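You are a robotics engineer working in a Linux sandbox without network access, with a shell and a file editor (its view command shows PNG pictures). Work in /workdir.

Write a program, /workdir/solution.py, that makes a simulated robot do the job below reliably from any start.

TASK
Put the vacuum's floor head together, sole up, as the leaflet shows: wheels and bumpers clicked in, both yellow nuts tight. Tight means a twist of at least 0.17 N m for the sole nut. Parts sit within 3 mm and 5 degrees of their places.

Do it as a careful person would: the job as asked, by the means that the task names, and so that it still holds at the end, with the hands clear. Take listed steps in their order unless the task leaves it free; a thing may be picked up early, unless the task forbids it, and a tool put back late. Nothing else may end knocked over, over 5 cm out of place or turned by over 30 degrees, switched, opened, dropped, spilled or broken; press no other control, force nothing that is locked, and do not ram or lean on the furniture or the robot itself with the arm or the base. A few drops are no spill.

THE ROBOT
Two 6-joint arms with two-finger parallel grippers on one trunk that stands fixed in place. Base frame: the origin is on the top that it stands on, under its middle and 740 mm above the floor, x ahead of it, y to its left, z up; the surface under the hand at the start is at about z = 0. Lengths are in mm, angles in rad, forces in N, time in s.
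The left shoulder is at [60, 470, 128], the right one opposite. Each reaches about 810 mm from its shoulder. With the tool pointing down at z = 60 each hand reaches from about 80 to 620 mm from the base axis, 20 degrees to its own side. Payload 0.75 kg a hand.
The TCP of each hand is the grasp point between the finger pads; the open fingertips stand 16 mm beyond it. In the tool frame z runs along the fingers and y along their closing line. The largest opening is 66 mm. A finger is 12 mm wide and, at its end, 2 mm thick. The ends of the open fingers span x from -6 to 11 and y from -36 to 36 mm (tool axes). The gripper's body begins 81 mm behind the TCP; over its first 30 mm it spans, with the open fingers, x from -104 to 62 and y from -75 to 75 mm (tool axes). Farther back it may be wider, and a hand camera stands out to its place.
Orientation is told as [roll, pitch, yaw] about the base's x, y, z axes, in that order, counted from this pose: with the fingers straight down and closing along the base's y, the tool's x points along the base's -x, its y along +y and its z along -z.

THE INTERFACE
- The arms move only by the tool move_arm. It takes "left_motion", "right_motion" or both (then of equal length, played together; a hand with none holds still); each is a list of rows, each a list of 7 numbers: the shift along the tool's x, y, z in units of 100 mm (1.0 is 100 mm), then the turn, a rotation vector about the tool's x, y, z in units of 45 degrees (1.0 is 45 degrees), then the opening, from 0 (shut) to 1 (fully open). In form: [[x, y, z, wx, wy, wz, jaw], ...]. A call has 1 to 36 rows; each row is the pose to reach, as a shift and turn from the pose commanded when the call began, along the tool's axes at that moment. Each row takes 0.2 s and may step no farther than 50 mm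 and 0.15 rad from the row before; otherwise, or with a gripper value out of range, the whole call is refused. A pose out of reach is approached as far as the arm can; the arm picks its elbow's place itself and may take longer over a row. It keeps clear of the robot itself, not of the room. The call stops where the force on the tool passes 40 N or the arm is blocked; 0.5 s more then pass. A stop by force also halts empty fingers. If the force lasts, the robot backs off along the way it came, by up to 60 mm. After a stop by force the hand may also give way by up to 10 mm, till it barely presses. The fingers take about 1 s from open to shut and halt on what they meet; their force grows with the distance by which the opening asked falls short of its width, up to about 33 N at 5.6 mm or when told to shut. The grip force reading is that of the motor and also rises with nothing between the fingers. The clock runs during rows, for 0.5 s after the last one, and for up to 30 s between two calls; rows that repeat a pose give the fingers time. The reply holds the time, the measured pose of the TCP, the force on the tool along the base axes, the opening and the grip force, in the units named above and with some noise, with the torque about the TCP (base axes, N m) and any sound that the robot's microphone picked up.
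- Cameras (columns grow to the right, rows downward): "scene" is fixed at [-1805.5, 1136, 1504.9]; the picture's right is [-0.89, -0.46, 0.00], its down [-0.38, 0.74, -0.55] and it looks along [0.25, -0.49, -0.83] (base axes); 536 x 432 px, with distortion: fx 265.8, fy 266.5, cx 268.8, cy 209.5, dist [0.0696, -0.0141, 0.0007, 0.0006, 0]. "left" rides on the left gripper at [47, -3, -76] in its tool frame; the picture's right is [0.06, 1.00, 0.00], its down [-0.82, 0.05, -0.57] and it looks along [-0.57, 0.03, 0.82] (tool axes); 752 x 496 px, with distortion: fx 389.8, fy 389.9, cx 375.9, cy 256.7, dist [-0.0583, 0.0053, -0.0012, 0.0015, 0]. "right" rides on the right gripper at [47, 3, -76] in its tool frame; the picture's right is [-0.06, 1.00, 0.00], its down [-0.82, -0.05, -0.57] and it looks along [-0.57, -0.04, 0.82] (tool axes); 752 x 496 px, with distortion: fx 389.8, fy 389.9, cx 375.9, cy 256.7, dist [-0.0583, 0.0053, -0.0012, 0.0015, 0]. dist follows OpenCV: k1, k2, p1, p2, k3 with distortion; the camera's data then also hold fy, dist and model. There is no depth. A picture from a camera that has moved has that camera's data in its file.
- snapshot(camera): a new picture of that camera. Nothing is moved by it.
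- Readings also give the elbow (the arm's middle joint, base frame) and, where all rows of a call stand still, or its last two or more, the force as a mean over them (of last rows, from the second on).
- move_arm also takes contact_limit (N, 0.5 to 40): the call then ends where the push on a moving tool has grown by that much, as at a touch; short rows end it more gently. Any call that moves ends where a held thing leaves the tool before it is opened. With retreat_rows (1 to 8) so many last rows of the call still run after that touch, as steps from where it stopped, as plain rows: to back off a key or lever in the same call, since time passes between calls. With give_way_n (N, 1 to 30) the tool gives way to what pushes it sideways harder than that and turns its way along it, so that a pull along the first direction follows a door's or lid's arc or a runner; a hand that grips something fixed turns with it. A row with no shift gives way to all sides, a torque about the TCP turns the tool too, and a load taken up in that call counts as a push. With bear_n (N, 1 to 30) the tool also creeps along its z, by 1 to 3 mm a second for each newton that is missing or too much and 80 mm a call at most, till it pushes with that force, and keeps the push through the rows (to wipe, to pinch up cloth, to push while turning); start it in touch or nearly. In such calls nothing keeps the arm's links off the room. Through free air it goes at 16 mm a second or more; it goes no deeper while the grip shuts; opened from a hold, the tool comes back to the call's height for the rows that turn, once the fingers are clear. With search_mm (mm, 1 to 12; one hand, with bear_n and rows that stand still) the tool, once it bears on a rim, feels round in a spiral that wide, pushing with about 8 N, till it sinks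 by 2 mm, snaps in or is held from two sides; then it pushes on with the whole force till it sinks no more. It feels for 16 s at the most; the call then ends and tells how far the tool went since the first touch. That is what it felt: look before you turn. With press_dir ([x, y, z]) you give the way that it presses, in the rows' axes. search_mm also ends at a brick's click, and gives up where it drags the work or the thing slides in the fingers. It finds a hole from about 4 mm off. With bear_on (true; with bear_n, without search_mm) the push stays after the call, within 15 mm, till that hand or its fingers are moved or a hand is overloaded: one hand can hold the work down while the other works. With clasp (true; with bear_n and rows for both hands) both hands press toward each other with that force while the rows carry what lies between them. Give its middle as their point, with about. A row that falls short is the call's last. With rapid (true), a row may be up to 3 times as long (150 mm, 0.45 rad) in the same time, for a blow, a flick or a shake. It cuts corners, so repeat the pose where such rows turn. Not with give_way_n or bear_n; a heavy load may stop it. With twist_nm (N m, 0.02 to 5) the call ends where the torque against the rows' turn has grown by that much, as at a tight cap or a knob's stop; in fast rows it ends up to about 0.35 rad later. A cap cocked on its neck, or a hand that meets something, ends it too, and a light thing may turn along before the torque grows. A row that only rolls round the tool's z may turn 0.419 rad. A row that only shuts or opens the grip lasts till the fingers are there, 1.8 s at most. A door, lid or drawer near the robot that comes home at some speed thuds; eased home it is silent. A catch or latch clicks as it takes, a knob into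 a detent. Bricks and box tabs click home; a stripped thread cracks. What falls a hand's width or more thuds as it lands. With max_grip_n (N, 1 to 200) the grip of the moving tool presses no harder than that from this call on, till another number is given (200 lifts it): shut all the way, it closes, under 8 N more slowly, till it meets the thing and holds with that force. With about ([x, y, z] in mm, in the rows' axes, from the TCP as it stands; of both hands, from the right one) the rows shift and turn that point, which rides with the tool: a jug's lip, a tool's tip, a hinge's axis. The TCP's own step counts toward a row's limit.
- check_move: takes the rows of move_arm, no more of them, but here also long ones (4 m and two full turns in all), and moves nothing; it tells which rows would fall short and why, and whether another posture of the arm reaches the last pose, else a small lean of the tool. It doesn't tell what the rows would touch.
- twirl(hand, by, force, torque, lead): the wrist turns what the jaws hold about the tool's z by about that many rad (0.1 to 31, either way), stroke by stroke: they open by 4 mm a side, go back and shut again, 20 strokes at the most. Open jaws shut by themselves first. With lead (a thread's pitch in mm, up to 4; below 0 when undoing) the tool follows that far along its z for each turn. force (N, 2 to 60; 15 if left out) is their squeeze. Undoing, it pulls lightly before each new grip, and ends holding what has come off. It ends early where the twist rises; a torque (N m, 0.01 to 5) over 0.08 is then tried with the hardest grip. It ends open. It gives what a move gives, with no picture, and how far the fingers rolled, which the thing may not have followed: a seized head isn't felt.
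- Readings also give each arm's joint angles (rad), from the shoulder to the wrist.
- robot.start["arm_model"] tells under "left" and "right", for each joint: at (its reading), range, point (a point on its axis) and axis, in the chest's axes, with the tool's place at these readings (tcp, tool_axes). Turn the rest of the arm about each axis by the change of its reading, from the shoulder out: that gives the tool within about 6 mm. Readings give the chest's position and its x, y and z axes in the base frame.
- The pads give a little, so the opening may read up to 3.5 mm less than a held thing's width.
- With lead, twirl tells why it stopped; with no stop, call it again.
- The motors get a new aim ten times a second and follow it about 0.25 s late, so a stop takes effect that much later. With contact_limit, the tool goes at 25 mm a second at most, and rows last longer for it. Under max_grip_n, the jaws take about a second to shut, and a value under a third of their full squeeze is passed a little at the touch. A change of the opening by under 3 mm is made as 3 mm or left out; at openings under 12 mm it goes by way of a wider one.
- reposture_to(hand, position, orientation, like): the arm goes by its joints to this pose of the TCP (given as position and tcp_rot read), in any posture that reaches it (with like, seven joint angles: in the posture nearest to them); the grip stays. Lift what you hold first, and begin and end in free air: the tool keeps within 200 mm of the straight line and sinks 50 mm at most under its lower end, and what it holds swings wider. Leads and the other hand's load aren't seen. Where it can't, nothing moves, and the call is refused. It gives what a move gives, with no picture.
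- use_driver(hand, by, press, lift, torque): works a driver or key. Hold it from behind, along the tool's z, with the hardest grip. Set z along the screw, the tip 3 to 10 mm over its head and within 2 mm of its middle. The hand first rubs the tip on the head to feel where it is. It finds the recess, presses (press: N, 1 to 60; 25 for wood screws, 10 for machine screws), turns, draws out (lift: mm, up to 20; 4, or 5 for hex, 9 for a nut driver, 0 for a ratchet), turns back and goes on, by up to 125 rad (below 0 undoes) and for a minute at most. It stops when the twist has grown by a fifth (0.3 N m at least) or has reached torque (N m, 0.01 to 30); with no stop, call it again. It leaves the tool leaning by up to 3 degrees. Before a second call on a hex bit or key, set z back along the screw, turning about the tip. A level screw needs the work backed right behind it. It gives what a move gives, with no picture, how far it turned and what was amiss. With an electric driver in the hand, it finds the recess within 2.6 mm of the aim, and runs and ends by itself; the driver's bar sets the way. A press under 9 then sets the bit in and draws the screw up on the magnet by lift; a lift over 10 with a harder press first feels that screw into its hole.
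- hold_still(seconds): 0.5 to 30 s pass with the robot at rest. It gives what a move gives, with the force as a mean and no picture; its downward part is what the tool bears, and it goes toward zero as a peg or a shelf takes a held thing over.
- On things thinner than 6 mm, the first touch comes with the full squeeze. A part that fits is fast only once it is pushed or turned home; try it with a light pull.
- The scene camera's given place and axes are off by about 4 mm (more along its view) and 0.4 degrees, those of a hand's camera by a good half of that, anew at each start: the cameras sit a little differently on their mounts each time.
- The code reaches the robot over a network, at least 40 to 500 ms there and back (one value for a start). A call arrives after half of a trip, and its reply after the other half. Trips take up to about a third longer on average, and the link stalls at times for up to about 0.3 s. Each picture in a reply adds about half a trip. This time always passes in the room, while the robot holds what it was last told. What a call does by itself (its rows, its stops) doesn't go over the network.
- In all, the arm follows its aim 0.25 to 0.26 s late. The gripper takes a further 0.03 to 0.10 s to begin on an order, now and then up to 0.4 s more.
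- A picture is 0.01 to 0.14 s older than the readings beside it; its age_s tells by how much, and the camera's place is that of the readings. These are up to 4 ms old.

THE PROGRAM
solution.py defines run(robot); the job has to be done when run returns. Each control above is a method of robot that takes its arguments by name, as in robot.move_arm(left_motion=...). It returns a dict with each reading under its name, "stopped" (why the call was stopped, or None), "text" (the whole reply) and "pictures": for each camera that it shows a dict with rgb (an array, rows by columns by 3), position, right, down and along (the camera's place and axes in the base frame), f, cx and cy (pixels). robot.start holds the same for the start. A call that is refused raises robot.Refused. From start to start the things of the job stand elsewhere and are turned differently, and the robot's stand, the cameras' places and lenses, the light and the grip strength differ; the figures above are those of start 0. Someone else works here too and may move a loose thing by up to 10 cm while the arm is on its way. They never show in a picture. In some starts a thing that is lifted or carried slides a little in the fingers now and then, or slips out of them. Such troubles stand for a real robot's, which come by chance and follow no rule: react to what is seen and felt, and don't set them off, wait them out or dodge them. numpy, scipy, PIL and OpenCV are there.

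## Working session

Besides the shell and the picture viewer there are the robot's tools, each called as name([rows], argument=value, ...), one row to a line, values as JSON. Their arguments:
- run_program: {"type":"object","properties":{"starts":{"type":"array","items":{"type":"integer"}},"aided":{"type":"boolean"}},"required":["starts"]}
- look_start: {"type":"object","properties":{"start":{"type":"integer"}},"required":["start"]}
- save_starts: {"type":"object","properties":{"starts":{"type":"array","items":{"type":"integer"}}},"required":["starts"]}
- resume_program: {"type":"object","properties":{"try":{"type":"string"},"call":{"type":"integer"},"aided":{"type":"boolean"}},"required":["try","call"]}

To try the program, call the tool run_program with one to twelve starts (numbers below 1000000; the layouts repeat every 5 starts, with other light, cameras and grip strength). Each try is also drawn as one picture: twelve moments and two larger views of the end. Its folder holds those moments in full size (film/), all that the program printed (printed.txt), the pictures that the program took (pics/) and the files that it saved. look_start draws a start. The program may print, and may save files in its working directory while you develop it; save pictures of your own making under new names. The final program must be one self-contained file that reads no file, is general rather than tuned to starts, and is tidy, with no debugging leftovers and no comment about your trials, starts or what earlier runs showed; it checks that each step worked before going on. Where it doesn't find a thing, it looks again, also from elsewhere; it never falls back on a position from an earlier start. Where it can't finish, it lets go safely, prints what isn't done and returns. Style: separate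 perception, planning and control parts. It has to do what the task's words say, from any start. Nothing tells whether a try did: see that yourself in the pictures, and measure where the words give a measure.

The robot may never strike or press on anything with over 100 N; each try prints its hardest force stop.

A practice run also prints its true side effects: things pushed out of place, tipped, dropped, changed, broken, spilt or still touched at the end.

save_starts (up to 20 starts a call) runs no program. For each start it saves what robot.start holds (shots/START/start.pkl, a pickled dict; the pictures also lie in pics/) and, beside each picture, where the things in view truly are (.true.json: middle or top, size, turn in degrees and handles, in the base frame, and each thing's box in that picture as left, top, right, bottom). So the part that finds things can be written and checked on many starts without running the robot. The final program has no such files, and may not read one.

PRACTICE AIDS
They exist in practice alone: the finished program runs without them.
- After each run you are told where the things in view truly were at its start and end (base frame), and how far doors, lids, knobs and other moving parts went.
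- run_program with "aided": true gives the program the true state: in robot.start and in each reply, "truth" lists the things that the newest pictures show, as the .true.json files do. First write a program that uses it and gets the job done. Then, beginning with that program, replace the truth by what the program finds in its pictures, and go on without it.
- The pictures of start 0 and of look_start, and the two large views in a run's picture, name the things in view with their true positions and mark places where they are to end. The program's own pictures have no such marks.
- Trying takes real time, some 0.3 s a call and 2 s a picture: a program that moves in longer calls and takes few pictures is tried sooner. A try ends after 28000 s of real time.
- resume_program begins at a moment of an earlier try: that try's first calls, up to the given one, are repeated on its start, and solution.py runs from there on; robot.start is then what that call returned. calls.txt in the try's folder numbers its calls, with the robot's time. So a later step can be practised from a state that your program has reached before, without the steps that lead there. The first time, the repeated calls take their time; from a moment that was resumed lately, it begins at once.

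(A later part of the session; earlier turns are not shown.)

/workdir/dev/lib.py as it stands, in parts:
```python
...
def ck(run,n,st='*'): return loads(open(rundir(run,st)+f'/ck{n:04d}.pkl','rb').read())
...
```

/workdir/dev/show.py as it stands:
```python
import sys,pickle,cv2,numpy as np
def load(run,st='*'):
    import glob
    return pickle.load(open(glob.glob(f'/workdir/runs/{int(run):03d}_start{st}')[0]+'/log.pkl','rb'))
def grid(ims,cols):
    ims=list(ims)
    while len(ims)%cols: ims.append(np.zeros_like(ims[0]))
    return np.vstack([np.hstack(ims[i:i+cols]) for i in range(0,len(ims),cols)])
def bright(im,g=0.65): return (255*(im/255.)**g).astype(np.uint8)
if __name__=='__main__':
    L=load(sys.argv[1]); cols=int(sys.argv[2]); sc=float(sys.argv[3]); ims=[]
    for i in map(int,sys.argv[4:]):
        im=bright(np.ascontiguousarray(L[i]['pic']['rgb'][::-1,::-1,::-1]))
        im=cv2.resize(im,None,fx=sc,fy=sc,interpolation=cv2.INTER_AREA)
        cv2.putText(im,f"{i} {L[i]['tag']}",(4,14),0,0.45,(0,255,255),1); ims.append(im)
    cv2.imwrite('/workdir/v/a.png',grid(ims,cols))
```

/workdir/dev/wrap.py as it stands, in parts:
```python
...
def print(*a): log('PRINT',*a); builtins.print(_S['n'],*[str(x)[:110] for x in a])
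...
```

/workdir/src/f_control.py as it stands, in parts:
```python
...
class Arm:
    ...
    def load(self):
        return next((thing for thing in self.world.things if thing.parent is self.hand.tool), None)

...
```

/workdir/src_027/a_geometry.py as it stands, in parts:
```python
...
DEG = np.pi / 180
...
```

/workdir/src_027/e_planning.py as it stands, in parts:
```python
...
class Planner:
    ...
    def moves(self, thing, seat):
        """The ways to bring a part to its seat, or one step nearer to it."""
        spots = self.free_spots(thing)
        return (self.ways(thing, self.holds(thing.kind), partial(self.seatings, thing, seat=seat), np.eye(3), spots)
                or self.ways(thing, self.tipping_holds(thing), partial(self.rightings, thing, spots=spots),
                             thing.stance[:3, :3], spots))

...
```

```bash
cd /workdir && cat src/d_world.py
```

```text
# ======================================================================================
# Perception: one Kalman filter over the arms' errors, the cameras' mounts and all parts
# ======================================================================================

class Kinematics:
    """An arm's joints: waist, shoulder, elbow, forearm roll, wrist pitch and tool roll, zero when stretched up."""

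    LIMITS = np.array([(-172, 172), (-90, 80), (8, 164), (-172, 172), (8, 123), (-172, 172)]) * DEG

    def __init__(self, model, chest):
        shoulder, elbow, wrist = np.array(model["point"], float)[[1, 3, 5]]
        self.shoulder = shoulder + np.round(chest)
        self.lengths = np.linalg.norm([elbow - shoulder, wrist - elbow, model["tcp"] - wrist], axis=1)

    def chain(self, joints):
        """The tool's pose, and how a turn of each joint moves the base frame's origin and axes."""
        upper, fore, hand = self.lengths
        at, twists = pose(self.shoulder), []
        for angle, axis, length in zip(joints, (EZ, EY, EY, EZ, EY, EZ), (0, upper, fore, 0, hand, 0)):
            twists.append(adjoint(at)[:, 3:] @ axis)
            axes = turn(axis * angle)
            at = at @ pose(axes[:, 2] * length, axes)
        return at, np.array(twists).T

    def forward(self, joints):
        return self.chain(joints)[0]

    def rates(self, joints, point=(0, 0, 0)):
        """How each joint shifts a point of the tool and turns the tool, in base axes."""
        tool, twists = self.chain(joints)
        return adjoint(pose(-apply(tool, point))) @ twists

    def solve(self, tool):
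        upper, fore, hand = self.lengths
        x, y, height = tool[:3, 3] - hand * tool[:3, 2] - self.shoulder
        elbow = np.arccos(np.clip((x * x + y * y + height ** 2 - upper ** 2 - fore ** 2) / (2 * upper * fore), -1, 1))
        shoulder = np.arctan2(np.hypot(x, y), height) - np.arctan2(fore * np.sin(elbow), upper + fore * np.cos(elbow))
        waist = np.arctan2(y, x)
        wrist = (turn(EZ * waist) @ turn(EY * (shoulder + elbow))).T @ tool[:3, :3]
        return np.array([waist, shoulder, elbow, np.arctan2(wrist[1, 2], wrist[0, 2]),
                         np.arccos(np.clip(wrist[2, 2], -1, 1)), np.arctan2(wrist[2, 1], -wrist[2, 0])])

    def margin(self, joints):
        return np.minimum(joints - self.LIMITS[:, 0], self.LIMITS[:, 1] - joints).min()


def spread_of(shift, degrees):
    """The covariance of a pose that is unsure by so many mm along, and degrees about, its axes."""
    return np.diag(np.r_[np.broadcast_to(shift, 3), np.broadcast_to(degrees, 3) * DEG] ** 2)


class Frame:
    """A pose that the filter estimates, relative to another frame or, with no parent, to the base."""

    def __init__(self, parent, local):
        self.parent, self.local, self.slot = parent, local, None

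    @property
    def place(self):
        return self.local if self.parent is None else self.parent.place @ self.local

    def twists(self):
        return adjoint(self.place)

    def correct(self, step):
        self.local = nudged(self.local, step)


class Joints(Frame):
    """The tool's pose by the joints' readings; what is estimated is how far each reading is off."""

    def __init__(self, kinematics, read):
        super().__init__(None, kinematics.forward(read))
        self.kinematics, self.read, self.errors = kinematics, read, np.zeros(6)

    def twists(self):
        return self.kinematics.chain(self.read + self.errors)[1]

    def correct(self, step):
        self.errors = self.errors + step
        self.follow(self.read)

    def follow(self, read):
        self.read, self.local = read, self.kinematics.forward(read + self.errors)


class Thing(Frame):
    """A part, or a double that stands for one at a place that is only being tried; merit tells of its best sighting."""

    def __init__(self, kind, parent, local, original=None, fallen=False):
        super().__init__(parent, local)
        self.kind, self.original, self.fallen = kind, original, fallen
        self.merit, self.seat, self.fast = 0.0, None, False

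    @property
    def held(self):
        return self.parent is not None and not isinstance(self.parent, Thing)

    @property
    def doubtful(self):
        return self.merit < (View.FOUND + View.SURE) / 2

    @property
    def stance(self):
        """Its pose without its spin about its own axle, which matters neither to holds nor to seats."""
        _, y, z = -self.local[2, :3] if self.held else self.place[2, :3]
        return self.place @ pose(axes=turn(-EX * np.arctan2(y, z) * (self.kind.round_about == 0)))

    @property
    def tilt(self):
        return angle_between(self.stance[:3, 2], EZ)

    def unrest(self, shift, degrees):
        """A spread that is given along and about its parent's axes, in its own axes."""
        axes = adjoint(pose(axes=self.local[:3, :3].T))
        if self.kind is SHELL:
            axes[2:5] *= 0.03
        return axes @ spread_of(shift, degrees) @ axes.T

    def vagueness(self):
        """The spread of a place that was found by colour alone."""
        yaw = max(4, 300 / self.kind.shape.radius)
        if not self.fallen:
            return self.unrest((6, 6, 2.5), (2, 2, yaw))
        return self.unrest((6, 6, 5), (5, 5, yaw)) + (self.kind is ROLL) * spread_of((15, 0, 0), (15, 0, 0))


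class Filter:
    def __init__(self):
        self.frames, self.covariance = [], np.zeros((0, 0))

    def add(self, frame, spread):
        frame.slot = slice(len(self.covariance), len(self.covariance) + 6)
        self.covariance = np.pad(self.covariance, (0, 6))
        self.frames.append(frame)
        self.loosen(frame, spread)
        return frame

    def loosen(self, frame, spread):
        self.covariance[frame.slot, frame.slot] += spread

    def fade(self, frame, kept, spread):
        """Lets a frame fall back toward no offset, with the given spread in the long run."""
        frame.local = nudged(np.eye(4), kept * offset(np.eye(4), frame.local))
        self.covariance[frame.slot] *= kept
        self.covariance[:, frame.slot] *= kept
        self.loosen(frame, (1 - kept ** 2) * spread)

    def _rates(self, viewer, frame):
        rates = np.zeros((6, len(self.covariance)))
        for link, sign in ((frame, 1), (viewer, -1)):
            while link is not None and link.slot is not None:
                rates[:, link.slot] += sign * link.twists()
                link = link.parent
        return adjoint(inverse(frame.place)) @ rates

    def relative(self, viewer, frame):
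        """A frame's pose in the axes of another one (None: the base), and its spread."""
        rates = self._rates(viewer, frame)
        return frame.place if viewer is None else inverse(viewer.place) @ frame.place, rates @ self.covariance @ rates.T

    def attach(self, frame, parent):
        change = np.eye(len(self.covariance))
        change[frame.slot] = self._rates(parent, frame)
        frame.local, frame.parent = self.relative(parent, frame)[0], parent
        self.covariance = change @ self.covariance @ change.T

    def fuse(self, viewer, frame, place, information, pull=0.0):
        """Takes in the evidence that the frame lies at this place in the viewer's axes."""
        taken = np.zeros(len(self.covariance))
        for _ in range(3):
            guess, spread = self.relative(viewer, frame)
            rates = self._rates(viewer, frame)
            gain = self.covariance @ rates.T @ np.linalg.inv(np.eye(6) + information @ spread)
            step = gain @ (pull + information @ (offset(guess, place) + rates @ taken)) - taken
            taken += step
            for each in self.frames:
                each.correct(step[each.slot])
        self.covariance -= gain @ information @ rates @ self.covariance
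        self.covariance = (self.covariance + self.covariance.T) / 2 + np.diag((0.03 * taken) ** 2)


class Hand:
    """What is known of one gripper: where it truly is, where its camera sits, how far it is open."""

    JOINT_ERRORS = np.diag((np.array([1.0, 1.2, 1.2, 4.0, 4.0, 4.0]) * DEG) ** 2)
    SLACK = spread_of((0.4, 0.4, 0.6), 0.2)

    def __init__(self, side, start, belief):
        self.side, self.belief = side, belief
        self.kinematics = Kinematics(start["arm_model"][side], start["chest position"])
        read, data = self.pose_in(start), start["pictures"][side]
        camera = pose(data["position"], turn(turn_vector(np.c_[data["right"], data["down"], data["along"]])))
        self.joints = belief.add(Joints(self.kinematics, self.kinematics.solve(read)), self.JOINT_ERRORS)
        self.tool = belief.add(Frame(self.joints, np.eye(4)), self.SLACK)
        self.camera = belief.add(Frame(self.tool, inverse(read) @ camera), spread_of(2.5, 0.4))
        self.fingers = belief.add(Thing(FINGERS, self.tool, np.eye(4)), spread_of(0.4, 0.3))
        model = start["arm_model"][side]
        at = self.kinematics.solve(pose(np.add(model["tcp"], np.round(start["chest position"])), np.transpose(model["tool_axes"])))
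        self.senses = np.sign((np.delete(model["axis"], 2, 0) * self.kinematics.chain(at)[1][3:].T).sum(1))
        self.zeros = at - self.senses * np.delete(model["at"], 2)
        self.follow(start)

    def pose_in(self, reply):
        return pose(reply[self.side + "_position"],
                    Rotation.from_euler("xyz", reply[self.side + "_tcp_rot"]).as_matrix() @ FINGERS_DOWN)

    def follow(self, reply):
        self.gap, self.posture = reply[self.side + "_finger_gap"], [float(q) for q in reply[self.side + "_joint angles"]]
        read = self.zeros + self.senses * np.delete(self.posture, 2)
        read += 0.3 * np.clip(wrap(self.kinematics.solve(self.pose_in(reply)) - read), -0.15 * DEG, 0.15 * DEG)
        self.belief.fade(self.tool, np.exp(-np.linalg.norm(read - self.joints.read) / 0.8), self.SLACK)
        self.joints.follow(read)

    def joints_for(self, tool):
        """The readings at which the tool truly has this pose."""
        read = self.kinematics.solve(tool @ inverse(self.tool.local)) - self.joints.errors
        return np.r_[read[:5], wrap(read[5])]


class World:
    """Everything that is known of the scene."""

    BENCH = np.array([(x, y, 0.0) for x in np.arange(-60, 352, 4) for y in np.arange(-456, 457, 4)])

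    def __init__(self, robot):
        self.robot, self.belief, self.things = robot, Filter(), []
        self.clicks, self.cracked = 0, False
        self.hands = {side: Hand(side, robot.start, self.belief) for side in ("left", "right")}
        for side, hand in self.hands.items():
            if hand.gap > WIDEST - 0.5:
                View(self, hand, robot.start["pictures"][side]).track(hand.fingers, drift=None)

    @property
    def shell(self):
        return next(iter(self.all_of(SHELL)), None)

    def all_of(self, kind):
        return [thing for thing in self.things if thing.kind is kind]

    def missing(self, kind):
        """How many parts of a kind have not yet been seen beyond doubt."""
        return kind.count - sum(not thing.doubtful for thing in self.all_of(kind))

    def follow(self, reply):
        sounds = " ".join(line for line in reply["text"].splitlines() if line.startswith("heard"))
        self.clicks += "snap" in sounds or "click" in sounds
        self.cracked |= "crack" in sounds
        for hand in self.hands.values():
            hand.follow(reply)

    def view(self, hand):
        return View(self, hand, self.robot.snapshot(camera=hand.side)["pictures"][hand.side])

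    def has_room(self, thing, place, merit):
        """Whether a part could lie at this place without being inside another one that is better attested."""
        points = apply(place, thing.kind.shape.probes[next(iter(thing.kind.colours))])
        return all(other.kind.shape.contains(apply(inverse(other.place), points)).mean() < 0.06 for other in self.things
                   if thing not in (other, other.parent) and (other.merit >= merit or not other.doubtful))

    def misfit(self, thing, seat):
        """How far a part is from a seat, along the shell's axes, and by what angle."""
        place = inverse(self.shell.place @ pose(seat)) @ thing.stance
        if thing.kind.round_about == 2:
            return place[:3, 3], angle_between(place[:3, 2], EZ)
        return place[:3, 3], min(np.linalg.norm(turn_vector(twin)) for twin in twins_of(thing.kind, place))

    def sits(self, thing, seat):
        """Whether a part is in its seat, or has only to be pushed or screwed down into it."""
        (x, y, z), angle = self.misfit(thing, seat)
        return (np.hypot(x, y) < 2.8 and -3 < z < 2.5 + thing.kind.drop * (not thing.fast)
                and angle < max(5 * DEG, 2.8 / thing.kind.shape.radius))

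    def centre(self, nut):
        """Takes a nut to stand upright on its stud, which shows its height the more exactly."""
        upright = flat_pose(*nut.seat[:2], nut.local[2, 3], heading(nut.local))
        self.belief.fuse(self.shell, nut, upright, np.linalg.inv(spread_of((0.3, 0.3, 100), (0.5, 0.5, 100))))

    def put(self, thing, double):
        """Takes a thing to lie about where its double does, whatever was known of it."""
        if thing not in self.things:
            self.things.append(self.belief.add(thing, 0))
        thing.parent, thing.local = None, double.local
        self.belief.covariance[thing.slot] = self.belief.covariance[:, thing.slot] = 0
        self.belief.loosen(thing, double.vagueness())

    def turn_over(self, thing):
        """Takes a part that looks the same either way up to stand on its head."""
        self.put(thing, Thing(thing.kind, None, thing.place @ pose(2 * thing.kind.shape.middle, turn(np.pi * EX))))

    def disturb(self, thing, shift, degrees):
        self.belief.loosen(thing, thing.unrest(shift, degrees))

    def level(self, thing):
        """Takes a part to rest level on one of its faces, unless the pictures speak against it."""
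        up, axes = thing.place[2, :3], thing.stance[:3, :3]
        upright = max([*axes.T, *-axes.T], key=lambda axis: axis[2])
        tilt = np.cross(thing.place[:3, :3].T @ upright, up)
        spread = self.belief.relative(None, thing)[1][3:, 3:] + np.eye(3) * (0.3 * DEG) ** 2
        if tilt @ np.linalg.solve(spread, tilt) < 12:
            information = np.pad((np.eye(3) - np.outer(up, up)) / (0.3 * DEG) ** 2, (3, 0))
            self.belief.fuse(None, thing, nudged(thing.place, np.r_[0, 0, 0, tilt]), information)


class View:
    """A picture, and the drawing of what it shows into the world. A fit's merit is about 1 for a plain sight."""

    GLIMPSED, SEEN, FOUND, SURE = 0.3, 0.45, 0.68, 0.9
    NUDGE = (4, 4, 1), (0.5, 0.5, 3)
    SLIDE = (4, 0.7, 4), (2, 7, 2)
    SETTLING = (2.5, 2.5, 4), 4

    def __init__(self, world, hand, data):
        self.world, self.belief, self.camera, self.picture = world, world.belief, hand.camera, Picture(data)
        self.grippers = [(Shape(finger_solids(each.gap)), each.fingers) for each in world.hands.values()]

    def screens(self, thing):
        """What may stand in the way of a thing."""
        back = inverse(self.camera.place)
        others = [(other.kind.shape, other) for other in self.world.things
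                  if thing.original is None or thing.original not in (other, other.parent)]
        middle = apply(back @ thing.place, thing.kind.shape.middle)
        result = []
        for shape, frame in self.grippers + others:
            centre = apply(back @ frame.place, shape.middle)
            nearest = middle * np.clip(centre @ middle / (middle @ middle), 0, 1)
            if frame is not thing and np.linalg.norm(centre - nearest) < shape.radius + thing.kind.shape.radius + 20:
                result.append((shape, back @ frame.place))
        return result

    def fit(self, thing, extra, count=3):
        guess, spread = self.belief.relative(self.camera, thing)
        screens = self.screens(thing)
        fit = fit_shape(self.picture, thing.kind.shape, guess, spread + extra + thing.kind.spin, screens, count)
        fit.merit /= thing.kind.crispness
        for agrees, discount in ((colours_agree, 0.7), (bore_agrees, 0.5)):
            fit.merit *= 1 if agrees(self.picture, thing.kind, fit.place, screens) else discount
        return fit

    def believe(self, thing, fit):
        """Fuses a fit, allowing for edges that show a little off their true place."""
        sight = fit.focus - inverse(fit.place)[:3, 3]
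        floor = spread_of(0.1, 0.03) + 100 * thing.kind.spin
        floor[:3, :3] += np.outer(sight, sight) * (0.8 / fit.extent) ** 2
        damping = np.linalg.inv(np.eye(6) + fit.information @ floor)
        self.belief.fuse(self.camera, thing, fit.place, damping @ fit.information, damping @ fit.pull)
        thing.merit = max(thing.merit, fit.merit)

    def track(self, thing, drift=NUDGE, least=SEEN, search=False):
        """Measures a thing anew; tells whether it showed with the least merit.

        It is sought at its place, within the drift and, with search, as far off as someone may have moved it."""
        def beats(other):
            lead, floor = (2, self.SURE) if thing.fast else (1.1, min(1.5 * least, self.FOUND))
            return other.merit > max(lead * fit.merit + 0.02, floor)

        fit, drifted, anew = self.fit(thing, thing.unrest(0.3, 0.2), count=2), 0, None
        for scale in (1, 3) if drift is not None else ():
            spread = scale ** 2 * thing.unrest(*drift)
            if (scale == 1 or thing.held and fit.merit < self.SURE) and beats(moved := self.fit(thing, spread, 2 + scale)):
                fit, drifted = moved, spread
        if search and (fit.merit < self.SURE or thing.tilt > 5 * DEG):
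            spots = World.BENCH[np.linalg.norm(World.BENCH[:, :2] - thing.place[:2, 3], axis=1) < 120]
            for moved, double in self.sightings(thing, spots, 5, True)[:1]:
                if beats(moved):
                    fit, anew = moved, double
        if anew is not None:
            self.world.put(thing, anew)
        else:
            self.belief.loosen(thing, drifted)
        if fit.merit > least:
            self.believe(thing, fit)
        return fit.merit > least

    def sightings(self, thing, spots, count, fallen):
        """Where else a thing might lie, as it is laid out or also fallen; each is a fit and the double that it began with."""
        kind, back = thing.kind, inverse(self.camera.place)
        fingers = [(shape, back @ frame.place) for shape, frame in self.grippers]
        for other in self.world.all_of(kind):
            if other is not thing and not other.doubtful:
                spots = spots[np.linalg.norm(spots[:, :2] - other.place[:2, 3], axis=1) > 16]
        lies = [flat_pose(0, 0, kind.rest)]
        lies += [kind.lying(turn(EY * y * DEG) @ turn(EX * x * DEG), 2 * EZ) for x, y in kind.falls if fallen]
        found = []
        for lie in lies:
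            for place in poses_by_colour(self.picture, kind, self.camera.place, lie, spots, fingers, count):
                double = Thing(kind, None, place, thing, lie is not lies[0])
                fit = self.fit(double, double.vagueness(), count=2 + double.fallen)
                fit.merit -= 0.12 * double.fallen
                if fit.merit > self.FOUND and self.world.has_room(thing, self.camera.place @ fit.place, fit.merit):
                    found.append((fit, double))
        return sorted(found, key=lambda item: -item[0].merit)

    def discover(self, kind, fallen):
        """Looks for parts of a kind that the world doesn't know of; where there are too many, the least sure ones go."""
        world = self.world
        for fit, double in self.sightings(Thing(kind, None, None), World.BENCH, 3 + 3 * world.missing(kind), fallen):
            thing = Thing(kind, None, None)
            if world.has_room(thing, self.camera.place @ fit.place, fit.merit):
                world.put(thing, double)
                self.believe(thing, fit)
        for rank, thing in enumerate(sorted(world.all_of(kind), key=lambda thing: (thing.seat is None, -thing.merit))):
            if rank >= kind.count or thing.doubtful and not world.has_room(thing, thing.place, thing.merit):
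                world.things.remove(thing)
```

```bash
cd /workdir && ls runs/029_start34 | head -30 && head -12 runs/029_start34/calls.txt | cut -c1-900 && head -20 runs/029_start34/log.txt | cut -c1-300; cat dev/wrap.py
```

```text
calls.txt
ck0029.pkl
ck0093.pkl
film
film.png
log.txt
moves.pkl
o0000.jpg
o0007.jpg
pics
printed.txt
solution.py
v0000.pkl
v0007.pkl
1 1.2 s reposture_to
2 1.4 s check_move
3 4.4 s move_arm
4 5.3 s reposture_to
5 5.5 s check_move
6 7.9 s move_arm
7 8.0 s snapshot
8 13.0 s check_move
9 13.3 s check_move
10 13.6 s check_move
11 14.0 s check_move
12 14.3 s check_move
[1]   repo l 0 t=1 [283.9 212.8 300.2] F [-1.  1. -4.] Tz -0.06 gap 65.9 0.0 
[3]   move l 12 t=4 [230.1 321.6 172.4] F [ 4. -3.  2.] Tz 0.02 gap 65.9 0.1 
[4]   repo r 0 t=5 [290.9  11.2 179.3] F [-1. -4. -8.] Tz -0.03 gap 65.9 0.0 
[6]   move r 9 t=8 [177.5  37.3 201.4] F [ 5. 16. 12.] Tz -0.09 gap 65.9 0.1 
[7]    discover shell [1.02, 1.04, 0.38, 0.18, 0.09, 0.22] ['(139.4,15.4,-0.0|-0.0,0.0,-82.2)'] 12.9s
[9] REFUSED move_arm row 1 steps farther than a row can; nothing moved
[11] REFUSED move_arm row 1 steps farther than a row can; nothing moved
[13] REFUSED move_arm row 1 steps farther than a row can; nothing moved
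[15] REFUSED move_arm row 1 steps farther than a row can; nothing moved
[17] REFUSED move_arm row 1 steps farther than a row can; nothing moved
[19] REFUSED move_arm row 1 steps farther than a row can; nothing moved
[21] REFUSED move_arm row 1 steps farther than a row can; nothing moved
[23] REFUSED move_arm row 1 steps farther than a row can; nothing moved
[25] REFUSED move_arm row 1 steps farther than a row can; nothing moved
[27] REFUSED move_arm row 1 steps farther than a row can; nothing moved
[29] REFUSED move_arm row 1 steps farther than a row can; nothing moved
[29] === FIT bearing block (-107, 0, 4) real 31s [0. 0. 0. 0. 0. 0.] [ 1.36 -0.01  0.32  2.14  2.08  1.23]
[31] REFUSED move_arm row 1 steps farther than a row can; nothing moved
[33] REFUSED move_arm row 1 steps farther than a row can; nothing moved
[35] REFUSED move_arm row 1 steps farther than a row can; nothing moved

# ---------------------------------------------------------------- dev wrapper
import pickle,time,io,os,traceback,builtins
np.set_printoptions(precision=2,suppress=True,linewidth=200)
_L=open('log.txt','w'); _S=dict(n=0,t=0,views=[],moves=[],cur=None,t0=time.time())
def log(*a): builtins.print(f"[{_S['n']}]",*a,file=_L,flush=True)
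def print(*a): log('PRINT',*a); builtins.print(_S['n'],*[str(x)[:110] for x in a])
def pp(T): return f"({T[0,3]:.1f},{T[1,3]:.1f},{T[2,3]:.1f}|"+",".join(f"{a:.1f}" for a in Rotation.from_matrix(T[:3,:3]).as_euler('xyz',True))+")"
class _Robot:
    def __init__(s,r): s._r=r; s.start=r.start; s.Refused=r.Refused
    def __getattr__(s,name):
        def call(**k):
            try: r=getattr(s._r,name)(**k)
            except s.Refused as e: _S['n']+=1; log('REFUSED',name,e); raise
            _S['n']+=1; t=r.get('text',''); _S['t']=r.get('time',_S['t'])
            if name=='check_move':
                if 'fall short' in t: log('check',t[:230].replace('\n',' '))
            elif name=='snapshot': _S['truth']=r.get('truth')
            else:
                _S['now']=r.get('truth'); side=_S['side']=k.get('hand') or ([x[:-7] for x in k if x.endswith('_motion')]+[_S.get('side','right')])[0]
                extra=' | '.join(l for l in t.split('\n') if l and not l.startswith(('left_','right_','chest','time','left joints','right joints')))
                log(' ',name[:4],side[0],len(k.get(side+'_motion',())),f"t={_S['t']:.0f}",np.array(r[side+'_position']),'F',np.array(r[side+'_wrist_force']).round(0),'Tz',r[side+'_ft_torque'][2],'gap',r[side+'_finger_gap'],r[side+'_gripper_force'],extra[:400])
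            return r
        return call
def _flush():
    c=_S['cur']
    if c is None: return
    im=(255*(c['data']['rgb'][::-1,::-1,::-1]/255.)**.7).astype(np.uint8).copy()
    for px,ok in c.pop('px'):
        for q in (751,495)-px: cv2.circle(im,(int(q[0]*16),int(q[1]*16)),5,(0,255,0) if ok else (0,0,255),-1,cv2.LINE_AA,4)
    cv2.putText(im,str(c['n']),(4,22),0,.8,(0,255,255),2); cv2.imwrite(f"o{c['n']:04d}.jpg",im,[1,90])
    c['data']={**c['data'],'rgb':cv2.imencode('.png',c['data']['rgb'])[1]}
    pickle.dump(c,open(f"v{c['n']:04d}.pkl",'wb')); _S['cur']=None
class _P(pickle.Pickler):
    def persistent_id(s,o):
        if isinstance(o,_Robot): return 'robot'
        if isinstance(o,Kind): return [k for k,v in globals().items() if v is o][0]
        if isinstance(o,type) and o.__name__ in ('World','Filter','Frame','Joints','Thing','Hand','Arm','Planner','Assembly','Kinematics','Move','Scout','Fitter') : return o.__name__
def _dumps(o): f=io.BytesIO(); _P(f).dump(o); return f.getvalue()
def _wrap(cls,name):
    def deco(f):
        old=getattr(cls,name); setattr(cls,name,lambda s,*a,**k:f(old,s,*a,**k))
    return deco
@_wrap(View,'__init__')
def _(old,s,world,hand,data):
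    _flush(); old(s,world,hand,data); _S['cur']=dict(n=_S['n'],side=hand.side,data=data,px=[],world=_dumps(world),truth=_S.get('truth')); _S['m']=[]
@_wrap(View,'fit')
def _(old,s,*a,**k):
    r=old(s,*a,**k); _S['m'].append(round(float(r.merit),2)); return r
def _draw(s,t,ok): _S['cur']['px'].append((Outline(s.picture,t.kind.shape,inverse(s.camera.place)@t.place,s.screens(t)).pixels,ok))
@_wrap(View,'track')
def _(old,s,t,*a,**k):
    _S['m']=[]; b=inverse(s.camera.place)@t.place; r=old(s,t,*a,**k)
    if t.kind is not FINGERS and max(_S['m'],default=0)>0:
        log('   track',t.kind.name,r,_S['m'],pp(t.local),'d',offset(b,inverse(s.camera.place)@t.place)/np.repeat((1,DEG),3)); _draw(s,t,r)
    return r
@_wrap(View,'discover')
def _(old,s,kind,*a,**k):
    _S['m']=[]; t0=time.time(); b=list(s.world.things); old(s,kind,*a,**k); r=[t for t in s.world.things if t not in b]; log('   discover',kind.name,_S['m'],[pp(t.place) for t in r],f'{time.time()-t0:.1f}s')
    for t in r: _draw(s,t,True)
    return r
@_wrap(Arm,'follow')
def _(old,s,path,*a,**k):
    b=s.joints; g=s.trims.copy(); r=old(s,path,*a,**k)
    _S['moves'].append(dict(n=_S['n'],side=s.side,before=b,path=np.array(path),orders=_S['orders'],after=s.joints,load=s.load and s.load.kind.name,gains=g))
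    if len(path)==1: log('     nudge',(path[-1]-b)/DEG,'->',(path[-1]-s.joints)/DEG)
    return r
@_wrap(Arm,'send')
def _(old,s,orders,*a,**k): _S['orders']=np.array(orders); return old(s,orders,*a,**k)
@_wrap(Arm,'roll')
def _(old,s,*a,**k):
    r=old(s,*a,**k)
    if s.opening==0: log(f'twist {r:.2f} at {s.joints[5]/DEG:.0f} gap {s.hand.gap}',*[(t['centre'],t['yaw']) for t in _S.get('now') or [] if ('nut' in t['name'] and np.linalg.norm(t['centre']-s.tool[:3,3])<40) or 'shell' in t['name']])
    return r
@_wrap(Fitter,'choose')
def _(old,s,moves,*a,**k):
    log('options',np.array([o.effort for o in moves[:6]])); r=old(s,moves,*a,**k); m=r[1]; log('choose',m.side,round(float(m.effort),2),pp(m.hold),pp(m.goal),'seat' if m.frame else 'TABLE'); return r
@_wrap(Fitter,'dip')
def _(old,s,arm,*a,**k):
    old(s,arm,*a,**k); t=arm.load; m=_S['moves'][-1]; h=arm.hand
    def rel(q):
        P=inverse(s.world.shell.place)@h.kinematics.forward(q+h.joints.errors)@h.tool.local@t.local
        x=min(t.kind.seats,key=lambda x:np.linalg.norm(x-P[:3,3])); return (P[:3,3]-x-(0,0,t.kind.rim)).round(2).tolist()
    log('DIP',t.kind.name,arm.side,rel(m['before']),rel(m['after']))
@_wrap(Assembly,'fill')
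def _(old,s,kind,seat,*a,**k):
    open(f"ck{_S['n']:04d}.pkl",'wb').write(_dumps(s)); log('=== FIT',kind.name,seat,f"real {time.time()-_S['t0']:.0f}s",*[h.joints.errors/DEG for h in s.world.hands.values()])
    if (kind.name,seat[0]>0)==STOP: raise SystemExit
    r=old(s,kind,seat,*a,**k)
    if s.part and s.world.shell: m=s.world.misfit(s.part,seat); log('RESULT',r,kind.name,m[0].round(1),round(m[1]/DEG,1))
    return r
def run(robot):
    robot=_Robot(robot)
    try:
        if RESUME:
            import base64
            class U(pickle.Unpickler):
                def persistent_load(s,k): return robot if k=='robot' else globals()[k]
            job=U(io.BytesIO(base64.b64decode(RESUME[1]))).load(); _S['n']=RESUME[0]
        else: job=Assembly(robot)
        MAIN(job)
    except SystemExit: pass
    except BaseException: log(traceback.format_exc()); builtins.print(traceback.format_exc()[-160:])
    _flush(); pickle.dump(_S['moves'],open('moves.pkl','wb')); open(f"ck{_S['n']:04d}.pkl",'wb').write(_dumps(job)); log('END',f"real {time.time()-_S['t0']:.0f}s cpu {time.process_time():.0f}s")
def MAIN(job): job.build()
```

```bash
cd /workdir && cat > /tmp/a.py <<'E'
exec(open('dev/lib.py').read())
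import pickle
M=pickle.load(open('runs/029_start34/moves.pkl','rb'))
job=ck('029_start34',29,None) if False else None
for m in M[:3]:
    print(m['n'],m['side'],'before',m['before']/DEG); print(m['orders']/DEG); print('after',m['after']/DEG)
E
python3 /tmp/a.py; cat dev/lib.py; ls runs/029_start34/film runs/029_start34/pics
```

```text
3 left before [-49.     9.73  66.7    0.04 104.25 -48.94]
[[-48.62   6.4   69.73   0.04 102.55 -46.12]
 [-48.06   3.63  75.52   0.04  99.53 -40.71]
 [-47.31   0.39  82.31   0.04  95.96 -33.88]
 [-46.46  -2.66  88.75   0.04  92.55 -26.95]
 [-45.49  -5.55  94.92   0.03  89.27 -19.92]
 [-44.4   -8.32 100.89   0.03  86.05 -12.75]
 [-43.13 -10.99 106.74   0.02  82.87  -5.41]
 [-41.95 -13.07 111.36  -0.13  80.32   0.63]
 [-41.3  -14.1  113.67  -0.14  79.03   3.71]
 [-41.3  -14.1  113.67  -0.14  79.03   3.71]
 [-41.3  -14.1  113.67  -0.14  79.03   3.71]
 [-41.42 -13.48 113.32   0.    79.15   3.58]]
after [-41.   -13.06 113.43  -0.16  79.78   3.95]
6 right before [ 64.32  66.85  -2.6    0.05 120.69  64.31]
[[ 65.08  53.71  17.5    1.54 110.9   65.2 ]
 [ 66.42  46.95  30.13   4.16 105.25  66.72]
 [ 68.2   41.1   40.72   7.39 100.61  68.63]
 [ 70.12  36.42  49.01  10.61  96.88  70.54]
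 [ 71.77  33.17  54.71  13.17  94.19  72.07]
 [ 72.64  31.67  57.33  14.45  92.9   72.83]
 [ 72.64  31.67  57.33  14.45  92.9   72.83]
 [ 72.64  31.67  57.33  14.45  92.9   72.83]
 [ 72.52  32.83  56.98  14.31  93.02  72.7 ]]
after [ 72.11  67.71  -8.1   15.84 125.9   80.2 ]
89 left before [-41.02 -13.17 113.46  -0.15  79.67   3.97]
[[-41.34 -13.04 113.56   0.07  79.29   3.64]
 [-41.54 -12.86 113.67   0.14  79.03   3.45]
 [-41.54 -12.86 113.67   0.14  79.03   3.45]
 [-41.54 -12.86 113.67   0.14  79.03   3.45]
 [-41.42 -13.48 113.32   0.    79.15   3.58]]
after [-41.5  -13.29 113.67   0.14  79.66   3.33]
import sys,glob,time,pickle
sys.path.insert(0,'/workdir/dev')
from show import load,grid,bright
for _f in sorted(glob.glob('/workdir/src/*.py')): exec(compile(open(_f).read(),_f,'exec'))
np.set_printoptions(precision=2,suppress=True,linewidth=190)
def overlay(view,things,scale=1):
    im=bright(view.picture.rgb[::-1,::-1,::-1].astype(np.uint8)); im=cv2.resize(im,None,fx=scale,fy=scale,interpolation=cv2.INTER_AREA)
    for t in things:
        o=Outline(view.picture,t.kind.shape,inverse(view.camera.place)@t.place,view.screens(t))
        for q in ((751,495)-o.pixels+.5)*scale-.5: cv2.circle(im,(int(q[0]*16),int(q[1]*16)),6,(0,255,0),-1,cv2.LINE_AA,4)
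    return im
def pp(T): return f"({T[0,3]:.1f},{T[1,3]:.1f},{T[2,3]:.1f}|"+",".join(f"{a:.1f}" for a in Rotation.from_matrix(T[:3,:3]).as_euler('xyz',True))+")"
import io
def rundir(run,st='*'): return sorted(glob.glob(f'/workdir/runs/{int(run):03d}_start{st}'))[0]
def loads(b,robot=None):
    class U(pickle.Unpickler):
        def persistent_load(s,k): return robot if k=='robot' else globals()[k]
    return U(io.BytesIO(b)).load()
def ck(run,n,st='*'): return loads(open(rundir(run,st)+f'/ck{n:04d}.pkl','rb').read())
def vw(run,n,st='*'):
    c=pickle.load(open(rundir(run,st)+f'/v{n:04d}.pkl','rb')); c['data']['rgb']=cv2.imdecode(c['data']['rgb'],1); W=loads(c['world']); v=View(W,W.hands[c['side']],c['data']); v.c=c; return v
Thing.merit=1.0
Thing.fallen=False
runs/029_start34/film:
00_0s.png
01_0s.png
02_5s.png
03_5s.png
04_13s.png
05_13s.png
06_18s.png
07_18s.png
08_23s.png
09_23s.png
10_27s.png
11_27s.png

runs/029_start34/pics:
000_left.json
000_left.png
000_right.json
000_right.png
000_scene.json
000_scene.png
008_right.json
008_right.png
```

View /workdir/runs/029_start34/film.png

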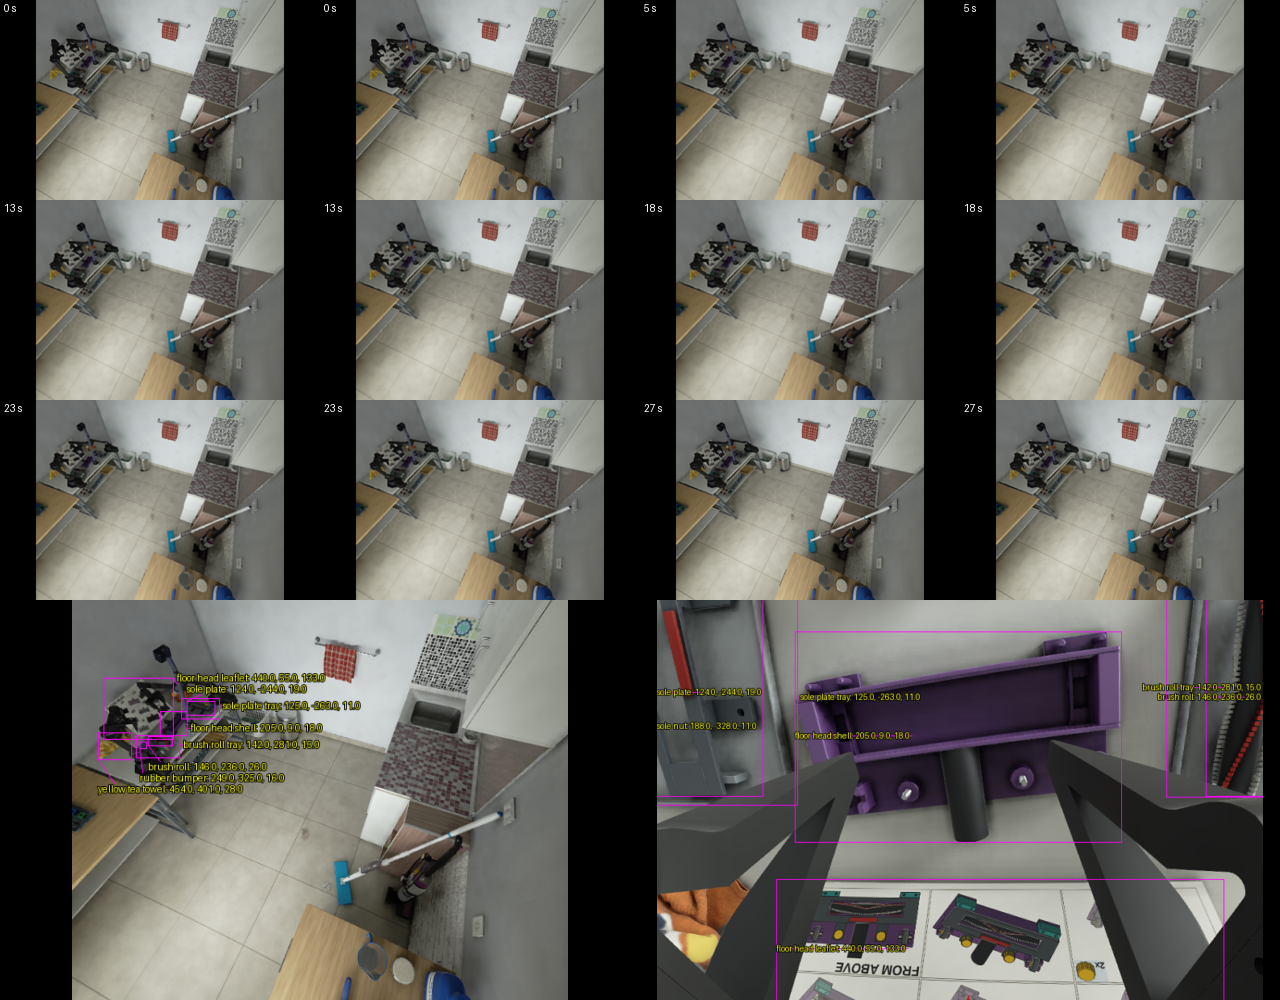

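```bash
cd /workdir && cat src/c_picture.py
```

```text
# ======================================================================================
# Perception: pictures, and the fitting of known shapes to their edges
# ======================================================================================

HUES = {PURPLE: (280, 40, 0.12), TEAL: (177, 30, 0.25), YELLOW: (47, 16, 0.35), RED: (2, 15, 0.35)}


def ramp(values, low, high):
    return np.clip((values - low) / (high - low), 0, 1)


class Picture:
    """One picture of a hand camera. Poses here are told in the camera's axes."""

    def __init__(self, data):
        self.rgb = np.ascontiguousarray(data["rgb"], np.float32)
        self.focal = np.array([data["f"], data.get("fy", data["f"])], float)
        self.centre = np.array([data["cx"], data["cy"]], float)
        self.distortion = np.array(data.get("dist", np.zeros(5)), float)
        self.size = np.array(self.rgb.shape[1::-1])
        smooth = cv2.GaussianBlur(self.rgb, (0, 0), 0.8)
        self.slopes = [cv2.Sobel(smooth, cv2.CV_32F, 1 - k, k) / 8 for k in (0, 1)]
        grain = np.median(np.linalg.norm(self.slopes[0][::3, ::3], axis=2))
        self.faint = np.float32(0.4 + 1.5 * grain) + 0.025 * cv2.GaussianBlur(self.rgb.mean(2), (0, 0), 3)

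    def project(self, points):
        x, y = (points[..., :2] / np.maximum(points[..., 2:], 1.0)).clip(-1.6, 1.6).T
        k1, k2, p1, p2, k3 = self.distortion
        r2 = x * x + y * y
        gain = 1 + r2 * (k1 + r2 * (k2 + r2 * k3))
        bent = [x * gain + 2 * p1 * x * y + p2 * (r2 + 2 * x * x), y * gain + p1 * (r2 + 2 * y * y) + 2 * p2 * x * y]
        return np.array(bent).T * self.focal + self.centre

    def rays(self, pixels):
        flat = (np.asarray(pixels, float).reshape(-1, 1, 2) - self.centre) / self.focal
        flat = cv2.undistortPoints(flat, np.eye(3), self.distortion)[:, 0]
        return unit(np.c_[flat, np.ones(len(flat))])

    def shows(self, points, screens):
        """Which points lie within the frame and behind none of the screens, each a shape with its pose."""
        pixels = self.project(points)
        shown = (points[:, 2] > 20) & ((pixels > 3) & (pixels < self.size - 4)).all(1)
        for shape, place in screens:
            if shown.any():
                back = inverse(place)
                shown[shown] = ~shape.hides(back[:3, 3], apply(back, points[shown]))
        return shown

    @staticmethod
    def sample(image, pixels):
        pixels = pixels.astype(np.float32)
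        return cv2.remap(image, pixels[..., 0], pixels[..., 1], cv2.INTER_LINEAR)

    @cached_property
    def colour_maps(self):
        """For each colour: how much each pixel looks like it, judged against the grey of the surroundings."""
        smooth = cv2.GaussianBlur(self.rgb, (0, 0), 1.1)
        some = smooth[::4, ::4].reshape(-1, 3)
        greys = some[np.argsort(np.ptp(some, axis=1) / (some.max(1) + 1))[:len(some) * 3 // 4]]
        white = np.median(greys[greys.mean(1) >= np.median(greys.mean(1))], axis=0) + 1
        hue, saturation, value = cv2.split(cv2.cvtColor(smooth / white + 0.02, cv2.COLOR_RGB2HSV))
        maps = {colour: ramp(np.abs(wrap(hue - middle, 360)), width, width / 2) * ramp(saturation, least, least + 0.15)
                for colour, (middle, width, least) in HUES.items()}
        grey = ramp(saturation, 0.3, 0.2)
        ground = (grey * ramp(value, 0.55, 0.75) * ramp(value, 1.5, 1.3) + 1e-3)[::8, ::8]
        level = cv2.GaussianBlur(ground * value[::8, ::8], (0, 0), 7) / cv2.GaussianBlur(ground, (0, 0), 7)
        brightness = value / cv2.resize(level, self.rgb.shape[1::-1])
        warmth = saturation * np.cos((hue - 38) * np.float32(DEG))
        maps[PALE] = ramp(brightness + 4 * warmth, 1.15, 1.45) * grey
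        maps[DARK] = ramp(brightness, 0.87, 0.72) * (1 - np.maximum(maps[PURPLE], maps[TEAL]))
        return maps

    @cached_property
    def gates(self):
        """For each colour: where an edge of a body of that colour may lie."""
        return np.array([0.1 + 0.9 * cv2.dilate(self.colour_maps[colour], np.ones((7, 7))) if colour in HUES
                         else np.ones_like(self.faint) for colour in range(PLAIN + 1)], np.float32)

    @cached_property
    def edge_maps(self):
        """For eight directions: how clearly an edge of that direction passes near each pixel."""
        gx, gy = self.slopes
        xx, xy, yy = (gx * gx).sum(2), (gx * gy).sum(2), (gy * gy).sum(2)
        direction = 0.5 * np.arctan2(2 * xy, xx - yy)
        clarity = (xx + yy) / (xx + yy + 4 * self.faint ** 2)
        maps = [clarity * cv2.pow(np.cos(direction - np.float32(k * np.pi / 8)), 12) for k in range(8)]
        maps = [cv2.GaussianBlur(cv2.dilate(m, np.ones((3, 3))), (0, 0), 1.2) for m in maps]
        return np.array([m - 0.7 * cv2.blur(m, (21, 21)) for m in maps])

    def cells(self, pixels):
        whole = pixels.round().astype(int).clip(0, self.size - 1)
        return whole[..., 1], whole[..., 0]

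    def edges_near(self, pixels, normals, colours, reach, keep=4):
        """Distances along the normals to the clearest edges, and their clarity from 0 to 1."""
        steps = np.arange(-reach - 1, reach + 2)
        tangents = normals[:, ::-1] * (1, -1)
        line = pixels[:, None] + steps[None, :, None] * normals[:, None]
        gx, gy = (sum(self.sample(slope, line + side * tangents[:, None]) for side in (-1.5, 0, 1.5)) / 3
                  for slope in self.slopes)
        across = np.linalg.norm(gx * normals[:, :1, None] + gy * normals[:, 1:, None], axis=2)
        along = np.linalg.norm(gx * tangents[:, :1, None] + gy * tangents[:, 1:, None], axis=2)[:, 1:-1]
        before, peak, after = across[:, :-2], across[:, 1:-1], across[:, 2:]
        rows, columns = self.cells(line[:, 1:-1])
        faint = self.faint[rows, columns]
        clarity = peak ** 2 / (peak ** 2 + faint ** 2) * (0.5 + 0.5 * peak / (peak + 4 * faint))
        clarity *= (peak > before) & (peak >= after) & (along < 0.6 * peak) & (peak > 0.5 * faint)
        clarity *= self.gates[colours[:, None], rows, columns]
        where = steps[1:-1] + (0.5 * (after - before) / np.maximum(2 * peak - before - after, 1e-6)).clip(-0.5, 0.5)
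        best = np.argsort(-clarity, axis=1)[:, :keep]
        return np.take_along_axis(where, best, 1), np.take_along_axis(clarity, best, 1)


class Outline:
    """The edge points that a shape at some pose would show in a picture."""

    def __init__(self, picture, shape, place, screens):
        self.picture = picture
        chosen = shape.seen_from(inverse(place)[:3, 3])
        chosen = chosen[picture.shows(apply(place, shape.points[chosen]), screens)]
        self.points, self.tangents = shape.points[chosen], shape.tangents[chosen]
        self.lengths, self.colours = shape.lengths[chosen], shape.colours[chosen]
        self.pixels, self.normals, self.weights = self.drawn(place)

    def drawn(self, place):
        pixels = self.picture.project(apply(place, self.points))
        run = (self.picture.project(apply(place, self.points + 0.1 * self.tangents)) - pixels) * 10
        weights = np.minimum(np.linalg.norm(run, axis=1) * self.lengths / 5, 1.5)
        return pixels, unit(run)[:, ::-1] * (1, -1), weights

    def shifts(self, place):
        """How far each point has moved across its edge at another pose, in pixels."""
        return ((self.picture.project(apply(place, self.points)) - self.pixels) * self.normals).sum(1)

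    def rates(self, place):
        return np.array([self.shifts(nudged(place, step)) / 1e-4 for step in 1e-4 * np.eye(6)]).T


class Fit:
    """A shape's pose fitted to a picture, under a guess with a covariance (its spread).

    match is the share of the outline that lies on edges, amount the outline's length; information and pull
    are the curvature and the slope of the picture's own evidence at the fitted pose."""

    def __init__(self, picture, shape, guess, spread, start, screens, widths=(3.0, 1.5, 0.8)):
        self.place, self.match, self.amount, self.extent, self.focus = start, 0.0, 0.0, 1.0, np.zeros(3)
        self.information, self.pull = np.zeros((6, 6)), np.zeros(6)
        belief = np.linalg.inv(spread)
        for width in widths:
            outline = Outline(picture, shape, self.place, screens)
            if outline.weights.sum() < 6:
                self.match = 0.0
                break
            where, clarity = picture.edges_near(outline.pixels, outline.normals, outline.colours, int(3 * width) + 1)
            rates = outline.rates(self.place)
            for _ in range(6):
                gaps = where - outline.shifts(self.place)[:, None]
                likeness = clarity * np.exp(-0.5 * (gaps / width) ** 2)
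                shares = clarity * likeness / (likeness.sum(1, keepdims=True) + 0.15)
                shares *= outline.weights[:, None] / (1.2 + 0.4 * width) ** 2
                self.information = rates.T @ (rates * shares.sum(1, keepdims=True))
                pull = rates.T @ (shares * gaps).sum(1)
                step = np.linalg.solve(self.information + belief, pull + belief @ offset(self.place, guess))
                self.place = nudged(self.place, step)
                self.pull = pull - self.information @ step
            self.amount = outline.weights.sum()
            self.match = outline.weights @ (clarity * np.exp(-0.5 * (gaps / 1.2) ** 2)).max(1) / self.amount
            self.extent, self.focus = np.ptp(outline.pixels, axis=0).max() + 1, outline.points.mean(0)
        away = offset(guess, self.place)
        self.merit = self.match * self.amount / (self.amount + 10) - 0.003 * away @ belief @ away


def likely_poses(picture, shape, guess, spread, screens, count):
    """Scans the poses that the spread allows; gives the few whose outline meets most edges."""
    outline = Outline(picture, shape, guess, screens)
    if len(outline.points) < 8:
        return []
    random = np.random.default_rng(0)
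    some = random.permutation(len(outline.points))[:260]
    middle = outline.points.mean(0)
    tries = [guess] + [nudged(guess, step) for step in random.multivariate_normal(np.zeros(6), spread, 60)]
    moves = picture.project(np.array([apply(place, outline.points[some]) for place in tries])) - outline.pixels[some]
    reach = int(np.clip(3.2 * moves.mean(1).std(0).max(), 6, 70))
    warp = (moves - moves.mean(1, keepdims=True)).std()
    edges, gates = (sliding_window_view(np.pad(maps, ((0, 0), (reach, reach), (reach, reach))),
                                        (2 * reach + 1,) * 2, axis=(1, 2))[..., ::2, ::2]
                    for maps in (picture.edge_maps, picture.gates))
    found = []
    for place, move in zip(tries[:int(np.clip(4 * warp ** 2, 1, 61))], moves):
        pixels, normals, weights = (values[some] for values in outline.drawn(place))
        rows, columns = picture.cells(pixels - move.mean(0))
        directions = (np.arctan2(normals[:, 1], normals[:, 0]) * 8 / np.pi).round().astype(int) % 8
        votes = (edges[directions, rows, columns] + 0.2) * gates[outline.colours[some], rows, columns]
        scores = np.tensordot((weights / weights.sum()).astype(np.float32), votes, 1)
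        peaks = np.argwhere(scores == cv2.dilate(scores, np.ones((5, 5))))
        for row, column in peaks[np.argsort(-scores[tuple(peaks.T)])[:3]]:
            centre = apply(place, middle)
            goal = picture.project(centre) - move.mean(0) + (2 * column - reach, 2 * row - reach)
            shift = picture.rays(goal)[0] * np.linalg.norm(centre) - centre
            found.append((scores[row, column], pose(shift) @ place))
    chosen = []
    for _, place in sorted(found, key=lambda item: -item[0])[:30]:
        pixels = picture.project(apply(place, outline.points[some]))
        if all(np.abs(pixels - other).mean() > 2.5 for _, other in chosen):
            chosen.append((place, pixels))
    return [place for place, _ in chosen[:count]]


def fit_shape(picture, shape, guess, spread, screens, count=3):
    """The best fit within the spread: a wide scan, then a narrow one round its result."""
    best = Fit(picture, shape, guess, spread, guess, screens)
    for scale, tries in ((1, count), (0.15, 2)):
        starts = likely_poses(picture, shape, guess if scale == 1 else best.place, scale * spread, screens, tries)
        best = max([best] + [Fit(picture, shape, guess, spread, start, screens) for start in starts], key=lambda fit: fit.merit)
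    again = Fit(picture, shape, guess, spread, best.place, screens, widths=(1.5, 1.0, 0.8))
    return again if again.merit > best.merit - 0.005 else best


def colours_agree(picture, kind, place, screens):
    """Whether what shows of a part at this pose has the part's colours."""
    for colour, least in kind.colours.items():
        points = apply(place, kind.shape.probes[colour])
        points = points[picture.shows(points, screens)]
        if len(points) > 10 and picture.colour_maps[colour][picture.cells(picture.project(points))].mean() < least:
            return False
    return True


def bore_agrees(picture, kind, place, screens):
    """Whether the face that a part turns to the camera is dark in the middle just if it is the bored one."""
    rise = unit(inverse(place)[:3, 3] - kind.shape.middle)[2]
    if not kind.bore or abs(rise) < 0.35:
        return True
    points = apply(place, np.vstack([ring(EZ * kind.bore[int(rise > 0)], radius, sides=12) for radius in (1, 2.5, 6, 8)]))
    inner, outer = picture.rgb[picture.cells(picture.project(points))].sum(1).reshape(2, -1)
    return not picture.shows(points, screens).all() or (np.percentile(inner, 25) < 0.72 * np.median(outer)) == (rise < 0)


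def poses_by_colour(picture, kind, camera, lie, spots, screens, count):
    """The few poses, among these spots and all turns about the upright, at which a part's colours fit best.

    lie is its pose at the spot (0, 0); camera, spots and the result are in the base frame."""
    back, shape, main = inverse(camera), kind.shape, next(iter(kind.colours))
    coarse = np.stack(np.meshgrid(*(np.arange(4, size + 4, 8) for size in picture.size)), axis=-1)
    free = picture.shows(150 * picture.rays(coarse), screens).reshape(coarse.shape[:2])
    free[[0, -1]] = free[:, [0, -1]] = False

    def share(colour, points, unseen):
        rows, columns = picture.cells(picture.project(apply(back, spots[:, None] + points)))
        likeness = picture.colour_maps[colour] if colour == main else picture.gates[colour] - 0.1
        return np.where(free[rows // 8, columns // 8], likeness[rows, columns], unseen).mean(1)

    middle = apply(lie, shape.middle)
    spots = spots[picture.shows(apply(back, spots + middle) + shape.radius / 2 * EZ, [])]
    if not len(spots):
        return []
    if shape.radius < 40:
        spots = spots[share(main, ring(middle, 4, sides=4), 0) > 0.3]
        around = 2 * share(main, ring(middle, shape.radius + 5, sides=12), 0.25)
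    else:
        spots = spots[::3][share(main, ring(middle, 22, sides=8), 0.2)[::3] > 0.15]
        around = 0
    if not len(spots):
        return []
    found = []
    for yaw in np.arange(0, 2 * np.pi / (kind.twins if lie[2, 2] > 0.99 else 1), 8 / shape.radius):
        place = flat_pose(0, 0, 0, yaw) @ lie
        shares = [share(colour, apply(place, shape.probes[colour][:60]), least / 2) for colour, least in kind.colours.items()]
        scores = (shares[0] - around) * np.prod([0.5 + 0.5 * ramp(part, 0, 2 * least)
                                                 for part, least in zip(shares, kind.colours.values())], axis=0)
        found += [(scores[k], pose(spots[k]) @ place) for k in np.argsort(-scores)[:40] if scores[k] > 0.15]
    chosen = []
    for _, place in sorted(found, key=lambda item: -item[0]):
        steps = [offset(other, place) for other in chosen]
        close = [step for step in steps if np.linalg.norm(step[:3]) < shape.radius]
        if len(close) < 3 and all(np.linalg.norm(step[3:]) > 30 * DEG or np.linalg.norm(step[:3]) > 25 for step in close):
            chosen.append(place)
        if len(chosen) == count:
            break
    return chosen
```

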